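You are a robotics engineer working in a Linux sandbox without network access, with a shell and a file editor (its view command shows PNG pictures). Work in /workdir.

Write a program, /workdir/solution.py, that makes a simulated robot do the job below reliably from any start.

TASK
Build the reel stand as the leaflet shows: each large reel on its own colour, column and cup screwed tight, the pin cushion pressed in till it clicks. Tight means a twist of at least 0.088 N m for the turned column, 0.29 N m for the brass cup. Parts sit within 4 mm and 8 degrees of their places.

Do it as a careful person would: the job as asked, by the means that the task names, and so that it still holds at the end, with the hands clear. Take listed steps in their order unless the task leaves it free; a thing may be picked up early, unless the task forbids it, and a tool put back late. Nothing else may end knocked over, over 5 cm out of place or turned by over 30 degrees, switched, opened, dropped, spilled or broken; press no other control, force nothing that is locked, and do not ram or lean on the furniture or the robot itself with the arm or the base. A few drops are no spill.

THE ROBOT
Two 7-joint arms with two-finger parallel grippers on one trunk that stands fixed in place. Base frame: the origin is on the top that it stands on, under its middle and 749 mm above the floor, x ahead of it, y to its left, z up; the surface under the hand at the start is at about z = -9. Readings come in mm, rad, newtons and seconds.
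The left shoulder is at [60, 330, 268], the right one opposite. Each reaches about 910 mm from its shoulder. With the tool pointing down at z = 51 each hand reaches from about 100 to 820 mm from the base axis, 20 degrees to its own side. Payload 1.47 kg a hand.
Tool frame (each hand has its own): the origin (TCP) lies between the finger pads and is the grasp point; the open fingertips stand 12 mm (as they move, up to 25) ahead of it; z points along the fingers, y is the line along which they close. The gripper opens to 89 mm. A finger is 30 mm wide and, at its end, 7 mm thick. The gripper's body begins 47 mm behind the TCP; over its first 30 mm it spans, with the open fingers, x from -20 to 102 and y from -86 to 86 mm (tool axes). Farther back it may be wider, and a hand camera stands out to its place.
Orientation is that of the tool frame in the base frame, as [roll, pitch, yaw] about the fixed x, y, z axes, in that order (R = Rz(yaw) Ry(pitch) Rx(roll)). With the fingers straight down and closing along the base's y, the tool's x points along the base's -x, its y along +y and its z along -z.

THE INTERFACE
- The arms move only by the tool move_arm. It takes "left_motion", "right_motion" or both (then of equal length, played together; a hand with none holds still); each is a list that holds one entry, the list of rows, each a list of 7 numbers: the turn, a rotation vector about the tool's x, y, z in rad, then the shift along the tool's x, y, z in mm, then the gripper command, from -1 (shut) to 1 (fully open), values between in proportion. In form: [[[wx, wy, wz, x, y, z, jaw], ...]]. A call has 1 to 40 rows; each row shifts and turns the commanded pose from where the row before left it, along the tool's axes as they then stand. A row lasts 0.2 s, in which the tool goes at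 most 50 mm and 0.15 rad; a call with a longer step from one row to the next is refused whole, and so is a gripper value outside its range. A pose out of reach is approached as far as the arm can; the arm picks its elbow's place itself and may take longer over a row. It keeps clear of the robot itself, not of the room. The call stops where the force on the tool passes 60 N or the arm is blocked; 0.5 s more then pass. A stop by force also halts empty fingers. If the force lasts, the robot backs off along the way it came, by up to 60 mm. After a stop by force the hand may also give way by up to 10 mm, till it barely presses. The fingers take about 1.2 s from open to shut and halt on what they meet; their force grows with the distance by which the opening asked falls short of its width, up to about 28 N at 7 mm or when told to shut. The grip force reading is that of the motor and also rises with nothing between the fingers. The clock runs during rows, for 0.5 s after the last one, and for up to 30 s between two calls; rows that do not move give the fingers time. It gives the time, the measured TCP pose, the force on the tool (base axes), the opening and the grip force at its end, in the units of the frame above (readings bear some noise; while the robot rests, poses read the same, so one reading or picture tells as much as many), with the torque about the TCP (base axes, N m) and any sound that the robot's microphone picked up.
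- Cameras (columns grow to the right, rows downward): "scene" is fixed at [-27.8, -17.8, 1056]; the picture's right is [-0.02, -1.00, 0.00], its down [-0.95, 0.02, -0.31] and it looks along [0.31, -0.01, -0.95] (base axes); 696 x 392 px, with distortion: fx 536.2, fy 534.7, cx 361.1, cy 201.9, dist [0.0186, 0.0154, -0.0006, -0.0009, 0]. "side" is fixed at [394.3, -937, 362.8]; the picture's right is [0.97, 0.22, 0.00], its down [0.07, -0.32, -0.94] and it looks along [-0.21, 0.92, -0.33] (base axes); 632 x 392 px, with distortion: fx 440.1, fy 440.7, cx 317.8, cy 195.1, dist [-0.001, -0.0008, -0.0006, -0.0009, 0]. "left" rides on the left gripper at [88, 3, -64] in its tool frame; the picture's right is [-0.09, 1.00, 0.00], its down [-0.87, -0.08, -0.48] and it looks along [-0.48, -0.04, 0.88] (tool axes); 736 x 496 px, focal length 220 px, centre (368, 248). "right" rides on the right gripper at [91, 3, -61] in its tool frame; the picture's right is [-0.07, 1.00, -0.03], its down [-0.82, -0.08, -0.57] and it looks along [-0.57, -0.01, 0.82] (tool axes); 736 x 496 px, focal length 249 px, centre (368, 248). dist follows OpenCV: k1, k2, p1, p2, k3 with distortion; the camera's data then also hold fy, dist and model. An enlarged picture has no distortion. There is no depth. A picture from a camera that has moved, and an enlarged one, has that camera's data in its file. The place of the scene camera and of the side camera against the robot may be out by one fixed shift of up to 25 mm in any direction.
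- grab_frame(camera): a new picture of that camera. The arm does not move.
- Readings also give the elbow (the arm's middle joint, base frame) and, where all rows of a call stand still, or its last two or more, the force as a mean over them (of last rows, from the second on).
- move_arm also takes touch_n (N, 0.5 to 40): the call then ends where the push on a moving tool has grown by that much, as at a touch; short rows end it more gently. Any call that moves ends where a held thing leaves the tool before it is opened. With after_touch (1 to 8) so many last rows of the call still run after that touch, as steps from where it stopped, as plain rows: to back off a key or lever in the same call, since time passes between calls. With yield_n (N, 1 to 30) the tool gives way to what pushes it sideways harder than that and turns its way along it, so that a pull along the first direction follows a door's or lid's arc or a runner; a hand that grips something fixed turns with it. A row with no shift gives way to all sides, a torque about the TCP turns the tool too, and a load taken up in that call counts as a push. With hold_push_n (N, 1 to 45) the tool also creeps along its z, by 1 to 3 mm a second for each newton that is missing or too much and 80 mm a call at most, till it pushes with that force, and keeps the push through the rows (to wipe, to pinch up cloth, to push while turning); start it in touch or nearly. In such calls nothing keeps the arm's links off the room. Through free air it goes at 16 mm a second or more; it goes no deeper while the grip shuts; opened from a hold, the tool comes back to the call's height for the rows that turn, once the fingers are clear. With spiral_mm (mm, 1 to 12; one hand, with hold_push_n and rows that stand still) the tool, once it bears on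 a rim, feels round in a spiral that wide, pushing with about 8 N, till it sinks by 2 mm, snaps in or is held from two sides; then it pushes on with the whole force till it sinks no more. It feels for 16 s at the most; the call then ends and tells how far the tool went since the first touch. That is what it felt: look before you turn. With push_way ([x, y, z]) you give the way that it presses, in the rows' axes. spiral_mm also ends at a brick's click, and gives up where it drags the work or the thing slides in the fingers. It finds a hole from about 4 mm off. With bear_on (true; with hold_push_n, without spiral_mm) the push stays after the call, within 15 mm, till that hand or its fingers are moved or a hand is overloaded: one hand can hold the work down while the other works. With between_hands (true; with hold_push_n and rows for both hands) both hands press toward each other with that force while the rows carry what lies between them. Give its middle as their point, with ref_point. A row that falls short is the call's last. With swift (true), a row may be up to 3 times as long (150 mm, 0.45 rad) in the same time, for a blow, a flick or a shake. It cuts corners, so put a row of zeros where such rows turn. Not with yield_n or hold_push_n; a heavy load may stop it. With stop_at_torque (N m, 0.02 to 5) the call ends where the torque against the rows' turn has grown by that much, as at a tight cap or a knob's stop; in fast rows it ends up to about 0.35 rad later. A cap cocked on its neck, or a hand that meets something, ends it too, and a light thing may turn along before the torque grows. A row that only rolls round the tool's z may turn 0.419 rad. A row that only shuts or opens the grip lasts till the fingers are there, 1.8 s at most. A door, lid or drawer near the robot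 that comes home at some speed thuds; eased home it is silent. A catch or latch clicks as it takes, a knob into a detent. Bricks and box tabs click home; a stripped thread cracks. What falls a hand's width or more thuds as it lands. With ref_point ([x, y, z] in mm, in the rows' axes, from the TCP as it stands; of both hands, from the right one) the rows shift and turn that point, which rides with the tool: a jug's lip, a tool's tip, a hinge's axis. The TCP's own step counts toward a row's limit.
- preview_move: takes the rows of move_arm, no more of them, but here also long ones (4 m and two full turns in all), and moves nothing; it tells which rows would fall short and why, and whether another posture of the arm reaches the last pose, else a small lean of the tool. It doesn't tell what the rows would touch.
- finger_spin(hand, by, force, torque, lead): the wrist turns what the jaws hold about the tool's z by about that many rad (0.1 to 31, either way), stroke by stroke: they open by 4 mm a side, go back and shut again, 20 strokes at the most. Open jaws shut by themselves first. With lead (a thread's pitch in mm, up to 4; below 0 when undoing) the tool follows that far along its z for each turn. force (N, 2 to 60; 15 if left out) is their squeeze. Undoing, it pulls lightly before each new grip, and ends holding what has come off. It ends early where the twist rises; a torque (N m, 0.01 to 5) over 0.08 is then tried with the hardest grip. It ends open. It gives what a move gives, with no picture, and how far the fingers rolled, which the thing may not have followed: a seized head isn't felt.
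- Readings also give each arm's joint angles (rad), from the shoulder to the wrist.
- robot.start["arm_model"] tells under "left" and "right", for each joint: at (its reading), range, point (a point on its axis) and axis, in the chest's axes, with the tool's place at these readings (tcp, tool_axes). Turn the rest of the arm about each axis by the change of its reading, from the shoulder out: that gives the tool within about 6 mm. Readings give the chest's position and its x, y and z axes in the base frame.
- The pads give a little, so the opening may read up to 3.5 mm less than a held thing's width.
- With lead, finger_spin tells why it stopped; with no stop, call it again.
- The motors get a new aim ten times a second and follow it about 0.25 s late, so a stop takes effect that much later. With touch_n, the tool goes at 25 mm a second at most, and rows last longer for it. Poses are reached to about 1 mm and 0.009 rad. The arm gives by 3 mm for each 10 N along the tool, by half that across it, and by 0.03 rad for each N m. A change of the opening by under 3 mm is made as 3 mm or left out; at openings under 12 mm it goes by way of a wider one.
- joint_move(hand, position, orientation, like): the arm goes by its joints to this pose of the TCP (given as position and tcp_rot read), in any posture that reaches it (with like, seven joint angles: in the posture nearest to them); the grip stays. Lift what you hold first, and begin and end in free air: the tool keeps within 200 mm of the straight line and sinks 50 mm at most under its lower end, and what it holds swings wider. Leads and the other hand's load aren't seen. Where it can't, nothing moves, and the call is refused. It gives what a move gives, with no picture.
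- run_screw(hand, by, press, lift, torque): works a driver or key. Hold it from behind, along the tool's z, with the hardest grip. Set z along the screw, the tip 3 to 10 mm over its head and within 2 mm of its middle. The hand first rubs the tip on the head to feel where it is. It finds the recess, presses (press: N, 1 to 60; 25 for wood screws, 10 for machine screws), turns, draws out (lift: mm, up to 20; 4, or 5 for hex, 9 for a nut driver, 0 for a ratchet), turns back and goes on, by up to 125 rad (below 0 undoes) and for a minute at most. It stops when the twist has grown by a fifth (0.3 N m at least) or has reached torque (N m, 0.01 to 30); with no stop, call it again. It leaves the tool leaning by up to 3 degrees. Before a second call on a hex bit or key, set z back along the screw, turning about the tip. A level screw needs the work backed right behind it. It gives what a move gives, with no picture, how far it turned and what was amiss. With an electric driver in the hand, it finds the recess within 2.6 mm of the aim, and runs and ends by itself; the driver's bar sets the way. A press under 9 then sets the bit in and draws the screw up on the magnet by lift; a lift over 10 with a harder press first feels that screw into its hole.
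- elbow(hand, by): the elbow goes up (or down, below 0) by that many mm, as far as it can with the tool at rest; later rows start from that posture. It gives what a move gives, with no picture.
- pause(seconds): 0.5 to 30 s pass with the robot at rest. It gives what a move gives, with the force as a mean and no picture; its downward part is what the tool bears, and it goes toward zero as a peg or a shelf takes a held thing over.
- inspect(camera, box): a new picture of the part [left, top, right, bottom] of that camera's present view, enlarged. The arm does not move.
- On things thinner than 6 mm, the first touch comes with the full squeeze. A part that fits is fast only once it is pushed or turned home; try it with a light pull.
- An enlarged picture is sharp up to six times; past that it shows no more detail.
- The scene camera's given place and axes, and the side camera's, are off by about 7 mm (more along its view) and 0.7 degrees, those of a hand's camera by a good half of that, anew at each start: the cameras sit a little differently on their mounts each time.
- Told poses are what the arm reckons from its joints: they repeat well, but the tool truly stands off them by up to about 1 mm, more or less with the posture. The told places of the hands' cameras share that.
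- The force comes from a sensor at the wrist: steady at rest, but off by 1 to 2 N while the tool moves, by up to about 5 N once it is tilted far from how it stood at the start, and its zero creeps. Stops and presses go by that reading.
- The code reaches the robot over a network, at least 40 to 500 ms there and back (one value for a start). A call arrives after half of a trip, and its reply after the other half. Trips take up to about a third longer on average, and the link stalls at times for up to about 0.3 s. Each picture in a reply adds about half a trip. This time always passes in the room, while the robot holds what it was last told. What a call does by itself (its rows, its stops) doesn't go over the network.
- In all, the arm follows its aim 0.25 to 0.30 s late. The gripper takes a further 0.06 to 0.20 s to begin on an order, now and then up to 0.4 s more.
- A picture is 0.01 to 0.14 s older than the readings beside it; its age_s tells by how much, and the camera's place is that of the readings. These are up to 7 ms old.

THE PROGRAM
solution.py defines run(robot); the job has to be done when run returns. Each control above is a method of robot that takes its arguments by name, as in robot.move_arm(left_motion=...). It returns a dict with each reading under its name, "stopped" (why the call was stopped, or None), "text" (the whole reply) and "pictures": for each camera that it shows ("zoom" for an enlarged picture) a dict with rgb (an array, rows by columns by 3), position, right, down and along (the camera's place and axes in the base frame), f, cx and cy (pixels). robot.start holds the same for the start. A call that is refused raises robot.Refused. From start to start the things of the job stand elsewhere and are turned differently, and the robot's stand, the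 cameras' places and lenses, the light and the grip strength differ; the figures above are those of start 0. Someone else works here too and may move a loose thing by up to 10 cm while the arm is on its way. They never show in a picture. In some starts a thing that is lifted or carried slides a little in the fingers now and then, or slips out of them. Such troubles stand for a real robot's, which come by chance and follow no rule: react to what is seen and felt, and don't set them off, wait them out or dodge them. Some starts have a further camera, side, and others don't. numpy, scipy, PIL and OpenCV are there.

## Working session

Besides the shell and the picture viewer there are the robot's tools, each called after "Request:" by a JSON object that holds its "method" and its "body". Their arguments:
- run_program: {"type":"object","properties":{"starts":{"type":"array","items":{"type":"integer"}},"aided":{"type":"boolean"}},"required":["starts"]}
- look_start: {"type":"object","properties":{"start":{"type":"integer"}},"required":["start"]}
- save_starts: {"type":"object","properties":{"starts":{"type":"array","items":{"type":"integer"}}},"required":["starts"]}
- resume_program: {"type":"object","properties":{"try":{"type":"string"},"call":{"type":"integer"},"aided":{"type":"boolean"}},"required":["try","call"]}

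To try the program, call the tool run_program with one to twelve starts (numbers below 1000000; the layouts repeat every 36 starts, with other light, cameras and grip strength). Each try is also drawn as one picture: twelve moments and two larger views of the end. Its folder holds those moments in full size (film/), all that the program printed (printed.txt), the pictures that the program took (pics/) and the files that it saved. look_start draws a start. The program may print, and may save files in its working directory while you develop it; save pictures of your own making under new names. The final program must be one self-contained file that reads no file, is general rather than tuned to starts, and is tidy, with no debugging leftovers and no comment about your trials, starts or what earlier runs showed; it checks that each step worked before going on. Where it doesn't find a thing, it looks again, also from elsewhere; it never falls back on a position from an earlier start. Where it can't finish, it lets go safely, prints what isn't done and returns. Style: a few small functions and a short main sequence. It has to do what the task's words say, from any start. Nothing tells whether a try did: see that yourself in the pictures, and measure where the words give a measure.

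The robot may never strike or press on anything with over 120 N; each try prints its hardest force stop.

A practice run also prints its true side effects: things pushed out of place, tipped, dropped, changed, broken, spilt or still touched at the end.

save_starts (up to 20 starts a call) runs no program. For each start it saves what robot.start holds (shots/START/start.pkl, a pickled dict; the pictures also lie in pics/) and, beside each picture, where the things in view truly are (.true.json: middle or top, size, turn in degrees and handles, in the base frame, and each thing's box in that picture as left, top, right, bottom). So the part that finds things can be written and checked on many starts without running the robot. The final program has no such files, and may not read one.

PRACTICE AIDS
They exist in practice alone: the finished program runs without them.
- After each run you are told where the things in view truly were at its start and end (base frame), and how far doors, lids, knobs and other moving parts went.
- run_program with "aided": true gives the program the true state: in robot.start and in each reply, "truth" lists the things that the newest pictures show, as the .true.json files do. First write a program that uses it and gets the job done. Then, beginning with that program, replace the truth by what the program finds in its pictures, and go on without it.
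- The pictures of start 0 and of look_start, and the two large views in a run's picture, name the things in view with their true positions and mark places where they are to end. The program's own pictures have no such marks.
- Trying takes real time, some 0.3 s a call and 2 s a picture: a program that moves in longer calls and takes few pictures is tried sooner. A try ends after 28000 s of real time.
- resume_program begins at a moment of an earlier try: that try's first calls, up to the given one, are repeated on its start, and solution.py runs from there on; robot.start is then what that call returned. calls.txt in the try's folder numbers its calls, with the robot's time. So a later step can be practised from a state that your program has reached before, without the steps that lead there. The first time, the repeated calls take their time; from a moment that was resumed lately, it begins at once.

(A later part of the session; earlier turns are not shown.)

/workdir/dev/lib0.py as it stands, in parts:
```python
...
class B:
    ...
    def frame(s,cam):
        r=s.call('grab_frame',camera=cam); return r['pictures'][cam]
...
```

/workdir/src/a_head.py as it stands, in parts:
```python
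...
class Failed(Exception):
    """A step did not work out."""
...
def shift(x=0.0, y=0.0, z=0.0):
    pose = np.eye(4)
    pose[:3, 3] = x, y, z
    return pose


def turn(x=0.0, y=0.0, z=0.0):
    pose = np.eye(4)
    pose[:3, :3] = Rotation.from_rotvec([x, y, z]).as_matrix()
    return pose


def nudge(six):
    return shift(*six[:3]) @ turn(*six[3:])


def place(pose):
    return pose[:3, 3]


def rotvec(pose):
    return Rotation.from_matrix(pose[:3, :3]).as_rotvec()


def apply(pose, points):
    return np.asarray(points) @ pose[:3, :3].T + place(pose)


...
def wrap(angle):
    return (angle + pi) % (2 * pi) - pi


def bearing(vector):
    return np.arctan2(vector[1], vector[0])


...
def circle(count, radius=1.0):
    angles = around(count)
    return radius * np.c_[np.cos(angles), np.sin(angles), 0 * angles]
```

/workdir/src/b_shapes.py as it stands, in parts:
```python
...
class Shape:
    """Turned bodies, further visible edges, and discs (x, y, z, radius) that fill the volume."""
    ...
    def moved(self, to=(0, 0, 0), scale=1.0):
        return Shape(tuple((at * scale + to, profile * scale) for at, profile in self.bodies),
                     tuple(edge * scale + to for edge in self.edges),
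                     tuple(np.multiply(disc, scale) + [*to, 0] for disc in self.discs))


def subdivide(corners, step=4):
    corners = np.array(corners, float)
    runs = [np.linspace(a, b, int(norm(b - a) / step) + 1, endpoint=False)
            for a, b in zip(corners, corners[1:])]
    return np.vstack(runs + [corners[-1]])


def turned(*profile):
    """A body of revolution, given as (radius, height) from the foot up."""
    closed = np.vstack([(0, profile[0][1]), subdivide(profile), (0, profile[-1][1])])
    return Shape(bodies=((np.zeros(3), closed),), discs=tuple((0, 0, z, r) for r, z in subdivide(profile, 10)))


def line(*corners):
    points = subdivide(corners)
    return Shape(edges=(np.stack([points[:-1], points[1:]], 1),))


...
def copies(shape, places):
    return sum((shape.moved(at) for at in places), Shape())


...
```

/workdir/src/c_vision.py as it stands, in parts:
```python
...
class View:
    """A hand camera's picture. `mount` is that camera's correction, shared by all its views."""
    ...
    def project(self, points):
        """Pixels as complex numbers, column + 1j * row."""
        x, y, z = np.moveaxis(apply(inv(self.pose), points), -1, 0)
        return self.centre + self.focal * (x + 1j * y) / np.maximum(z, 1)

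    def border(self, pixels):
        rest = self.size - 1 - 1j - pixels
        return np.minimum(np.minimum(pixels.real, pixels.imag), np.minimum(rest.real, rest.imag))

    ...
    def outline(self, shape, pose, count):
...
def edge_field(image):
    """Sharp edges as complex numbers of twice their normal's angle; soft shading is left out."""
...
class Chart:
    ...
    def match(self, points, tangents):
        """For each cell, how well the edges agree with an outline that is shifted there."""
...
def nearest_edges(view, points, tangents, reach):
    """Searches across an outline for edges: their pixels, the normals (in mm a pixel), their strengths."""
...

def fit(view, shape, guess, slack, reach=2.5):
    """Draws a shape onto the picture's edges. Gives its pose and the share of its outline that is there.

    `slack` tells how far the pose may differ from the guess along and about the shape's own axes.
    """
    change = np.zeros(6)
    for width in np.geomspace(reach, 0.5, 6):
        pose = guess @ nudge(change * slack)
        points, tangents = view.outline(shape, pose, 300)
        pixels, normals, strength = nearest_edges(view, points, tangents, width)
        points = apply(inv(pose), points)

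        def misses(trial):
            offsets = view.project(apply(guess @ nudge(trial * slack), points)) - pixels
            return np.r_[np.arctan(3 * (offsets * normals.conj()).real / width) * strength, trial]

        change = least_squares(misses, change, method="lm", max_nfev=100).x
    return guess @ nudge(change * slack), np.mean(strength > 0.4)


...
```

View /tmp/m1.png

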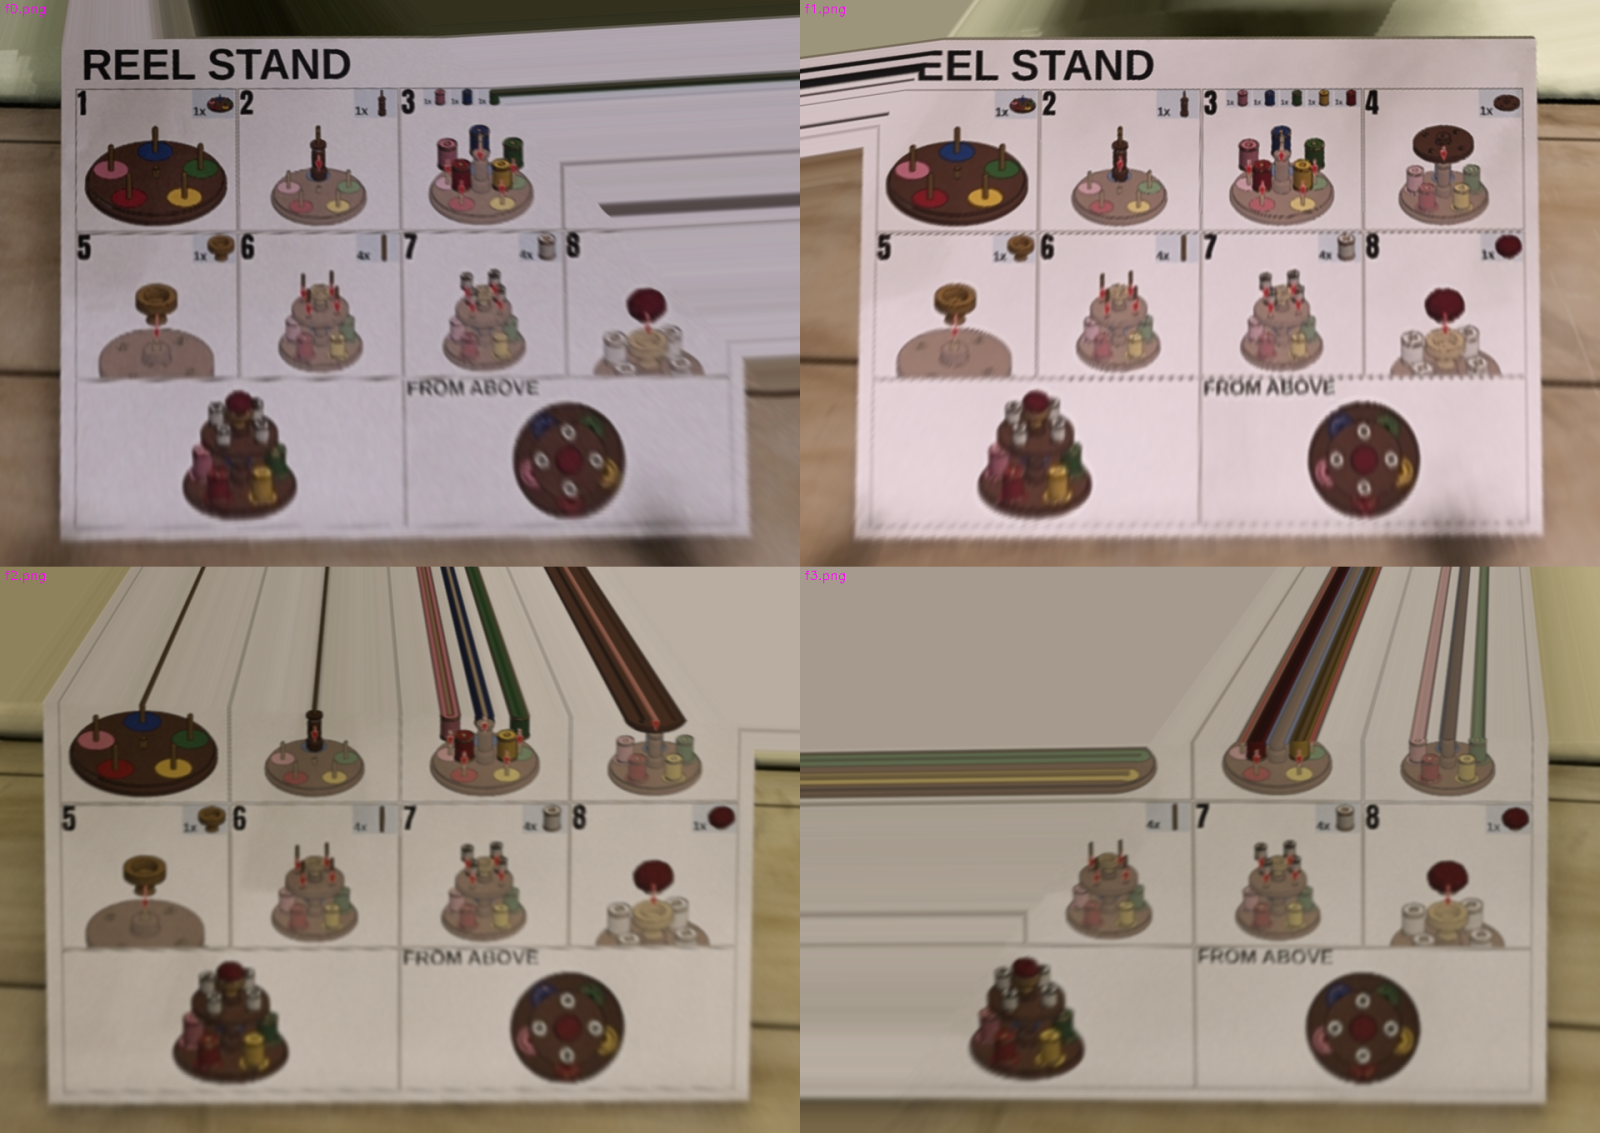

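```bash
cd /workdir; python3 - <<'E'
s=open('src/a_head.py').read()
s=s.replace('''def place(pose):''','''def pivoted(pose, pivot, change):
    return pivot @ change @ inv(pivot) @ pose


def pointing(at, heading, tilt=0.0):
    """The tool pointing down, with its camera looking along the heading; a tilt raises the camera."""
    return shift(*at) @ turn(z=heading) @ turn(y=pi + tilt)


def place(pose):''')
s+='''
def box(xs, ys, zs, step):
    return np.array(list(product(*(np.linspace(a, b, int((b - a) / step) + 2) for a, b in (xs, ys, zs)))))

'''
open('src/a_head.py','w').write(s)

s=open('src/b_shapes.py').read()
s=s.replace('''                     tuple(np.multiply(disc, scale) + [*to, 0] for disc in self.discs))
''','''                     tuple(np.multiply(disc, scale) + [*to, 0] for disc in self.discs))

    def posts(self, pose):
        """Upright cylinders (x, y, top, radius) that cover the shape at this pose."""
        discs = np.array(self.discs, float)
        posts = np.c_[apply(pose, discs[:, :3]), discs[:, 3]]
        posts[:, 2] += discs[:, 3] * norm(pose[:2, 2])
        return posts
''')
s=s.rstrip('\n')+'''
STUB = turned((3.4, 15), (3.4, 41.6), (2.5, 44))
LEAFLET = (line((100, -208, 173), (0, -208, 2), (0, 208, 2), (100, 208, 173))
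           + Shape(discs=tuple((z * 0.57 + 8, y, z + 10, 22) for z in range(0, 280, 30) for y in range(-200, 201, 25))))
WALL = (line((-220, 0, 0), (220, 0, 0))
        + Shape(discs=tuple((x, 195, 2000, 200) for x in range(-700, 500, 60))))
ROBOT_FEET = (turned((57, 0), (57, 55), (38, 60), (38, 150))
              + copies(turned((64, 0), (64, 12), (50, 25), (50, 330))
                       + Shape(discs=tuple((x, y, 0, 20) for x in range(-60, 61, 20) for y in (-45, 0, 45))),
                       [(60, 330, 0), (60, -330, 0)]))

'''
open('src/b_shapes.py','w').write(s)

s=open('src/c_vision.py').read()
s=s[:s.index('def fit(view')]+'''def fit(view, shape, guess, pivot, slack, reach=1.5):
    """Draws a shape onto the picture's edges. Gives its pose and the share of its outline that is there.

    `slack` tells how far the pose may differ from the guess along and about the pivot's axes.
    """
    def posed(change):
        return pivoted(guess, pivot, nudge(change * slack))

    def misses(change):
        offsets = view.project(apply(posed(change), points)) - pixels
        return np.r_[np.arctan(3 * (offsets * normals.conj()).real / width) * strength, change]

    best = np.zeros(6)
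    for width in np.geomspace(reach, 0.5, 5):
        points, tangents = view.outline(shape, posed(best), 300)
        pixels, normals, strength = nearest_edges(view, points, tangents, width)
        points = apply(inv(posed(best)), points)
        best = least_squares(misses, best, method="lm", max_nfev=100).x
    return posed(best), np.mean(strength > 0.4)


def sweep(view, shape, guess, pivot, spans):
    """Of a grid of poses around the guess, the one whose outline agrees best with the picture."""
    points, tangents = view.outline(shape, guess, 160)
    shrink = min(1.0, apply(inv(view.pose), points)[:, 2].mean() / view.focal / 0.7)
    field = edge_field(cv2.resize(view.image, None, fx=shrink, fy=shrink, interpolation=cv2.INTER_AREA))
    wanted = np.exp(2j * np.angle(view.project(points + 0.1 * tangents) - view.project(points)))
    wanted -= 0.5 * wanted.mean()
    points = apply(inv(pivot), points)
    steps = np.repeat([1.0, 1.5 / norm(points, axis=1).max()], 3)
    grids = [step * np.arange(-int(span / step), int(span / step) + 1) for span, step in zip(spans, steps)]
    shifts, results = np.array(list(product(*grids[:3]))), []
    for angles in product(*grids[3:]):
        pixels = (view.project(apply(pivot, apply(turn(*angles), points) + shifts[:, None])) + 0.5 + 0.5j) * shrink
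        cells = np.ravel_multi_index((pixels.imag.astype(int), pixels.real.astype(int)), field.shape, "clip")
        scores = (field.take(cells) * wanted).real.mean(1)
        results.append((scores.max(), *shifts[scores.argmax()], *angles))
    return pivoted(guess, pivot, nudge(max(results)[1:]))


def search(chart, shape, rests, allowed=True, count=1):
    """The best few places on a chart for a shape in one of its resting poses, as (score, pose)."""
    best = np.zeros(chart.cells.shape[:2], np.float32)
    which = np.zeros(best.shape, int)
    for index, rest in enumerate(rests):
        points, tangents = outline(shape, rest, (0.1, 0, 3000), 120)
        level = abs(tangents[:, 2]) < 0.9
        score = chart.match(points[level], tangents[level]) * allowed
        which[score > best] = index
        best = np.maximum(best, score)
    found = []
    for _ in range(count):
        cell = np.unravel_index(best.argmax(), best.shape)
        found.append((best[cell], shift(*chart.cells[cell]) @ rests[which[cell]]))
        best[norm(chart.cells - chart.cells[cell], axis=2) < 18] = 0
    return found


def facing(views, point):
    """The few views that show a point best."""
    showing = [view for view in views if view.border(view.project(point)) > 15]
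    return sorted(showing, key=lambda view: norm(place(view.pose) - point))[:3]


def hue(views, points):
    """Red and blue against green at some points, with each picture's colour cast taken out."""
    colours = [np.median(view.colours(view.project(points[None]))[0], 0) - np.median(view.image, (0, 1))
               for view in facing(views, points.mean(0))]
    red, green, blue = np.mean(colours, 0)
    return np.array([red - green, blue - green])

'''
open('src/c_vision.py','w').write(s)
E
cat > src/d_arm.py <<'E'

# ---------------------------------------------------------------- arms

TIP = 24.5  # how far the fingertips stand ahead of the tool point


class Link:
    """Passes calls on to the robot, and keeps its newest readings and all that it has told."""

    def __init__(self, robot):
        self.robot, self.readings, self.told = robot, dict(robot.start), []

    def __call__(self, control, **arguments):
        try:
            reply = getattr(self.robot, control)(**arguments)
        except self.robot.Refused as refusal:
            raise Failed(f"{control} was refused: {refusal}") from None
        self.readings.update(reply)
        self.told.append(reply["text"])
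        return reply


class Arm:
    def __init__(self, link, name):
        self.link, self.name, self.side = link, name, 1 if name == "left" else -1
        self.model = {key: np.array(value, float) for key, value in link.readings["arm_model"][name].items()}
        self.chest = np.array(link.readings["chest position"])
        self.gap, self.mount = self.read("opening"), np.eye(4)
        self.camera = View(link("grab_frame", camera=name)["pictures"][name], self.mount)
        self.lens = inv(self.pose) @ self.camera.told
        self.load = self.hold = None  # the part in the fingers, and its pose in the tool frame

    def read(self, name):
        return np.array(self.link.readings[f"{self.name}_{name}"], float)

    @property
    def pose(self):
        return nudge([*self.read("position"), *Rotation.from_euler("xyz", self.read("tcp_rot")).as_rotvec()])

    def outward(self, point):
        return bearing(point[:2] - self.model["point"][0, :2])

    def chain(self, joints):
        """The tool's pose, and a point and the axis of each joint, at these joint angles."""
        model, pose, points, axes = self.model, shift(*self.chest), [], []
        turns = Rotation.from_rotvec(model["axis"] * (joints - model["at"])[:, None]).as_matrix()
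        for point, axis, rotation in zip(model["point"], model["axis"], turns):
            points.append(apply(pose, point))
            axes.append(pose[:3, :3] @ axis)
            pose[:3, :3] = pose[:3, :3] @ rotation
            pose[:3, 3] = points[-1] - pose[:3, :3] @ point
        pose[:3] = np.c_[pose[:3, :3] @ model["tool_axes"].T, apply(pose, model["tcp"])]
        return pose, np.array(points), np.array(axes)

    def solve(self, goal):
        """Joint angles for a pose, with the elbow up and every joint off its limits; else None."""
        sense, outward = self.model["axis"][0, 2], self.outward(apply(goal, [0, 0, -200]))
        joints = np.array([sense * outward, 0, 0, 2.2, 0, 0.8, -sense * wrap(bearing(goal[:, 0]) - outward)])
        for _ in range(25):
            pose, points, axes = self.chain(joints)
            error = np.r_[place(goal) - place(pose), 300 * rotvec(goal @ inv(pose))]
            if norm(error) < 0.3:
                joints[6] = wrap(joints[6])
                low, high = self.model["range"].T
                return joints if min(*(joints - low), *(high - joints)) > 0.08 else None
            rates = np.c_[np.cross(axes, place(pose) - points), 300 * axes].T * [1, 1, 0, 1, 1, 1, 1]
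            step = rates.T @ np.linalg.solve(rates @ rates.T + 25 * np.eye(6), error)
            joints = joints + step / max(1, 2 * abs(step).max())
        return None

    def limbs(self, joints):
        """Centres of balls, of some 55 mm radius, along the arm from the elbow to the gripper."""
        pose, points, axes = self.chain(joints)
        corners = [points[3] - 55 * axes[3], points[3] + 55 * axes[3], *points[3:], apply(pose, [0, 0, -60])]
        return subdivide(corners, 60)

    def hull(self, gap):
        """Points on the hand, in the tool frame."""
        half = gap / 2
        finger = np.vstack([box((-15, 15), (half, half + 7), (11, TIP), 7),
                            box((-15, 15), (half, half + 13), (-20, 11), 9),
                            box((-17, 17), (half, half + 20), (-32, -20), 12),
                            box((-17, 17), (0, half + 35), (-47, -32), 16),
                            box((-25, 25), (0, half + 46), (-130, -47), 18)])
        camera = apply(self.lens, box((-16, 16), (-16, 16), (-32, 2), 12))
        return np.vstack([finger, finger * [1, -1, 1], camera, box((-56, -30), (-17, 17), (-125, -85), 18)])

    def play(self, rows, **options):
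        """Runs rows of (turn, shift). Tells whether a touch or twist that was asked for ended them."""
        rows = [[*map(float, row), float(np.clip(self.gap / 44.5 - 1, -1, 1))] for row in rows]
        for first in range(0, len(rows), 40):
            stop = self.link("move_arm", **{f"{self.name}_motion": [rows[first:first + 40]]}, **options)["stopped"]
            if stop and (not options or "left the tool" in stop):
                raise Failed(stop)
            if stop:
                return True
        return False

    def move(self, goal, step=35.0, **options):
        """Goes straight to a pose, by so many mm a row at most."""
        change = inv(self.pose) @ goal
        spin = rotvec(change)
        count = int(max(norm(place(change)) / step, norm(spin) / 0.13)) + 1
        return self.play([np.r_[spin, apply(turn(*(-spin * row / count)), place(change))] / count
                          for row in range(count)], **options)

    def reaches(self, goal):
        change = inv(self.pose) @ goal
        row = [*map(float, np.r_[rotvec(change), place(change)]), float(self.gap / 44.5 - 1)]
        return "fall short" not in self.link("preview_move", **{f"{self.name}_motion": [[row]]})["text"]

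    def swing(self, goal, joints):
        angles = Rotation.from_matrix(goal[:3, :3]).as_euler("xyz")
        stop = self.link("joint_move", hand=self.name, position=place(goal).tolist(),
                         orientation=angles.tolist(), like=joints.tolist())["stopped"]
        if stop:
            raise Failed(stop)

    def grip(self, gap):
        self.gap = gap
        self.play(np.zeros((1, 6)))

    def press(self, force, rows=6, spin=0.0, **options):
        """Pushes straight down, rolling by `spin` in each row."""
        return self.play([[0, 0, spin, 0, 0, 0]] * rows, hold_push_n=force,
                         push_way=(-self.pose[2, :3]).tolist(), **options)

    def look(self, shape, pose, margin):
        """An enlarged view of where a shape is expected."""
        self.camera.told = self.pose @ self.lens
        rims = np.vstack([circle(8, radius + margin) + [x, y, z + dz]
                          for x, y, z, radius in shape.discs for dz in (-margin / 2, margin / 2)])
        pixels, size = self.camera.project(apply(pose, rims)), self.camera.size
        across, down = np.clip(pixels.real, 0, size.real), np.clip(pixels.imag, 0, size.imag)
        corners = [int(edge) for edge in (across.min(), down.min(), across.max(), down.max())]
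        view = View(self.link("inspect", camera=self.name, box=corners)["pictures"]["zoom"], self.mount)
        pads = [(x, side * (self.read("opening") / 2 + 6), 0) for x in (-10, -3, 3, 10) for side in (-1, 1)]
        view.screens.append((copies(turned((6.5, -45), (6.5, TIP)), pads), self.pose))
        return view

E
```

```text
(no output)
```

```bash
cd /workdir && ls -la . src tools dev && cat src/a_head.py src/b_shapes.py
```

```text
.:
total 44
drwxr-xr-x  9 agent agent 4096 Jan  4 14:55 .
drwxr-xr-x 22 root  root  4096 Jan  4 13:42 ..
drwxr-xr-x  2 agent agent 4096 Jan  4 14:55 dev
drwxr-xr-x  2 agent agent 4096 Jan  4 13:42 pics
drwxr-xr-x 26 agent agent 4096 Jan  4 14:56 runs
drwxr-xr-x 41 agent agent 4096 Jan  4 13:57 shots
-rw-r--r--  1 agent agent 6950 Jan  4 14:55 solution.py
drwxr-xr-x  2 agent agent 4096 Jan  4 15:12 src
drwxr-xr-x  3 agent agent 4096 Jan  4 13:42 start0
drwxr-xr-x  2 agent agent 4096 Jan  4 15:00 tools

dev:
total 56
drwxr-xr-x 2 agent agent 4096 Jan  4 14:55 .
drwxr-xr-x 9 agent agent 4096 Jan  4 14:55 ..
-rw-r--r-- 1 agent agent 1375 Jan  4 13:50 e1.py
-rw-r--r-- 1 agent agent 1674 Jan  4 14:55 e10.py
-rw-r--r-- 1 agent agent 1434 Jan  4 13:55 e2.py
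-rw-r--r-- 1 agent agent 1505 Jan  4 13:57 e3.py
-rw-r--r-- 1 agent agent 1886 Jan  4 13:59 e4.py
-rw-r--r-- 1 agent agent 1661 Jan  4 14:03 e5.py
-rw-r--r-- 1 agent agent 2725 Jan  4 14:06 e6.py
-rw-r--r-- 1 agent agent 2809 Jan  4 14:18 e7.py
-rw-r--r-- 1 agent agent 1139 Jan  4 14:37 e8.py
-rw-r--r-- 1 agent agent 2019 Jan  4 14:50 e9.py
-rw-r--r-- 1 agent agent 5276 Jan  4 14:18 lib0.py

src:
total 40
drwxr-xr-x 2 agent agent 4096 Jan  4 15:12 .
drwxr-xr-x 9 agent agent 4096 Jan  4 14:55 ..
-rw-r--r-- 1 agent agent 1921 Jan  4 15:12 a_head.py
-rw-r--r-- 1 agent agent 5527 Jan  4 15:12 b_shapes.py
-rw-r--r-- 1 agent agent 8362 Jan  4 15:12 c_vision.py
-rw-r--r-- 1 agent agent 7206 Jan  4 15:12 d_arm.py

tools:
total 28
drwxr-xr-x 2 agent agent 4096 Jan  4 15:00 .
drwxr-xr-x 9 agent agent 4096 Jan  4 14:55 ..
-rw-r--r-- 1 agent agent  811 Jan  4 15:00 dv.py
-rw-r--r-- 1 agent agent  527 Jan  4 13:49 mont.py
-rw-r--r-- 1 agent agent  703 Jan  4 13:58 mosaic.py
-rwxr-xr-x 1 agent agent  425 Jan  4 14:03 pr
-rw-r--r-- 1 agent agent  253 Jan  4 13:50 truth.py
"""Builds the reel stand with two arms, guided by the hand cameras and the wrist sensors.

Lengths are in mm, angles in rad; a pose is a 4 x 4 matrix in the base frame.
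"""
from dataclasses import dataclass, replace
from itertools import product

import cv2
import numpy as np
from numpy import pi
from numpy.linalg import inv, norm
from scipy.optimize import least_squares, linear_sum_assignment
from scipy.spatial.transform import Rotation


class Failed(Exception):
    """A step did not work out."""


# ---------------------------------------------------------------- poses

def shift(x=0.0, y=0.0, z=0.0):
    pose = np.eye(4)
    pose[:3, 3] = x, y, z
    return pose


def turn(x=0.0, y=0.0, z=0.0):
    pose = np.eye(4)
    pose[:3, :3] = Rotation.from_rotvec([x, y, z]).as_matrix()
    return pose


def nudge(six):
    return shift(*six[:3]) @ turn(*six[3:])


def pivoted(pose, pivot, change):
    return pivot @ change @ inv(pivot) @ pose


def pointing(at, heading, tilt=0.0):
    """The tool pointing down, with its camera looking along the heading; a tilt raises the camera."""
    return shift(*at) @ turn(z=heading) @ turn(y=pi + tilt)


def place(pose):
    return pose[:3, 3]


def rotvec(pose):
    return Rotation.from_matrix(pose[:3, :3]).as_rotvec()


def apply(pose, points):
    return np.asarray(points) @ pose[:3, :3].T + place(pose)


def unit(vectors):
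    return vectors / (norm(vectors, axis=-1, keepdims=True) + 1e-9)


def wrap(angle):
    return (angle + pi) % (2 * pi) - pi


def bearing(vector):
    return np.arctan2(vector[1], vector[0])


def around(count, span=2 * pi):
    return np.arange(count) * span / count


def circle(count, radius=1.0):
    angles = around(count)
    return radius * np.c_[np.cos(angles), np.sin(angles), 0 * angles]


def box(xs, ys, zs, step):
    return np.array(list(product(*(np.linspace(a, b, int((b - a) / step) + 2) for a, b in (xs, ys, zs)))))


# ---------------------------------------------------------------- shapes

@dataclass
class Shape:
    """Turned bodies, further visible edges, and discs (x, y, z, radius) that fill the volume."""
    bodies: tuple = ()
    edges: tuple = ()
    discs: tuple = ()

    def __add__(self, other):
        return Shape(self.bodies + other.bodies, self.edges + other.edges, self.discs + other.discs)

    def moved(self, to=(0, 0, 0), scale=1.0):
        return Shape(tuple((at * scale + to, profile * scale) for at, profile in self.bodies),
                     tuple(edge * scale + to for edge in self.edges),
                     tuple(np.multiply(disc, scale) + [*to, 0] for disc in self.discs))

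    def posts(self, pose):
        """Upright cylinders (x, y, top, radius) that cover the shape at this pose."""
        discs = np.array(self.discs, float)
        posts = np.c_[apply(pose, discs[:, :3]), discs[:, 3]]
        posts[:, 2] += discs[:, 3] * norm(pose[:2, 2])
        return posts


def subdivide(corners, step=4):
    corners = np.array(corners, float)
    runs = [np.linspace(a, b, int(norm(b - a) / step) + 1, endpoint=False)
            for a, b in zip(corners, corners[1:])]
    return np.vstack(runs + [corners[-1]])


def turned(*profile):
    """A body of revolution, given as (radius, height) from the foot up."""
    closed = np.vstack([(0, profile[0][1]), subdivide(profile), (0, profile[-1][1])])
    return Shape(bodies=((np.zeros(3), closed),), discs=tuple((0, 0, z, r) for r, z in subdivide(profile, 10)))


def line(*corners):
    points = subdivide(corners)
    return Shape(edges=(np.stack([points[:-1], points[1:]], 1),))


def rings(height, *radii):
    return sum((line(*(circle(48, r) + [0, 0, height])[np.arange(-1, 48)]) for r in radii), Shape())


def copies(shape, places):
    return sum((shape.moved(at) for at in places), Shape())


def silhouette(profile, eye):
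    """The edges of a turned body's mesh that lie between faces toward and away from the eye."""
    mesh = profile[:, :1, None] * circle(48) + profile[:, 1:, None] * [0, 0, 1]
    beside = np.roll(mesh, 1, 1)
    facing = (np.cross(mesh[1:] - beside[:-1], beside[1:] - mesh[:-1]) * (eye - mesh[1:])).sum(-1) > 0
    along = np.stack([mesh[:-1], mesh[1:]], 2)[facing != np.roll(facing, -1, 1)]
    across = np.stack([mesh, beside], 2)[1:-1][facing[1:] != facing[:-1]]
    return np.vstack([along, across])


def hidden(shape, points, eye):
    rays = points[:, None] + unit(eye - points)[:, None] * np.geomspace(1, 160, 45)[:, None]
    covered = np.zeros(len(points), bool)
    for at, profile in shape.bodies:
        x, y, z = (rays - at).T
        covered |= (np.hypot(x, y) < np.interp(z, profile[:, 1], profile[:, 0], 0, 0) - 0.25).any(0)
    return covered


def outline(shape, pose, eye, count):
    """Points and tangents, spread over the edges of the shape that are seen from the eye."""
    eye = apply(inv(pose), eye)
    edges = np.vstack([*shape.edges, *(silhouette(profile, eye - at) + at for at, profile in shape.bodies)])
    edges = edges[~hidden(shape, edges.mean(1), eye)]
    lengths = np.cumsum(np.minimum(norm(edges[:, 1] - edges[:, 0], axis=1), 4))
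    edges = apply(pose, edges[np.searchsorted(lengths, around(count, lengths[-1]))])
    return edges.mean(1), unit(edges[:, 1] - edges[:, 0])


def reel(radius, height, label, bore):
    thread = 0.95 * radius
    return (turned((radius, 0), (radius, 3.5), (thread, 3.5), (thread, height - 3.5),
                   (radius, height - 3.5), (radius, height))
            + rings(0, radius, label, bore) + rings(3.5, thread)
            + rings(height, radius, label, bore) + rings(height - 3.5, thread))


SPOTS = circle(5, 60) + [0, 0, 18]
HOLES = circle(4, 44) + [0, 0, 15]
SLOTS = np.array([[x, 0, 5] for x in (-54, -18, 18, 54)])
BASE = (turned((90, 0), (90, 16), (88, 18))
        + copies(rings(0.3, 22.5) + turned((3.5, 0), (3.5, 34), (2.4, 36)), SPOTS))
COLUMN = (turned((15, 0), (15, 16), (11.5, 25), (12.3, 46), (11.8, 54), (10.3, 63), (15, 68), (15, 72),
                 (3.8, 72), (3.8, 108), (2.5, 110)) + rings(0, 15, 4) + rings(72, 15))
LARGE = reel(17, 44, 14.45, 5.9)
SMALL = reel(12.5, 30, 10.6, 5.55)
TIER = (turned((61, 0), (61, 13.5), (59.5, 15), (14, 15), (14, 27), (13, 28)) + rings(28, 4.35)
        + copies(rings(0, 3.7, 6.8), HOLES))
CUP = turned((11, 0), (11, 2), (8.8, 10), (11, 19), (22, 19), (22, 30)) + rings(30, 22, 13.3) + rings(0, 11, 4)
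PIN = turned((2.5, 0), (3.4, 2.4), (3.4, 41.6), (2.5, 44)) + rings(0, 2.5) + rings(44, 2.5)
CUSHION = (turned((12.5, 0), (12.5, 8), (19, 9), (21.5, 14), (21.3, 20.5), (18, 26), (13, 29), (5, 30))
           + rings(0, 12.5))
BLOCK = (line((-70, -20, 20), (70, -20, 20), (70, 20, 20), (-70, 20, 20), (-70, -20, 20))
         + Shape(discs=tuple((x, y, 20, 9) for x in range(-63, 64, 9) for y in (-12, 0, 12))))
STUB = turned((3.4, 15), (3.4, 41.6), (2.5, 44))
LEAFLET = (line((100, -208, 173), (0, -208, 2), (0, 208, 2), (100, 208, 173))
           + Shape(discs=tuple((z * 0.57 + 8, y, z + 10, 22) for z in range(0, 280, 30) for y in range(-200, 201, 25))))
WALL = (line((-220, 0, 0), (220, 0, 0))
        + Shape(discs=tuple((x, 195, 2000, 200) for x in range(-700, 500, 60))))
ROBOT_FEET = (turned((57, 0), (57, 55), (38, 60), (38, 150))
              + copies(turned((64, 0), (64, 12), (50, 25), (50, 330))
                       + Shape(discs=tuple((x, y, 0, 20) for x in range(-60, 61, 20) for y in (-45, 0, 45))),
                       [(60, 330, 0), (60, -330, 0)]))
```

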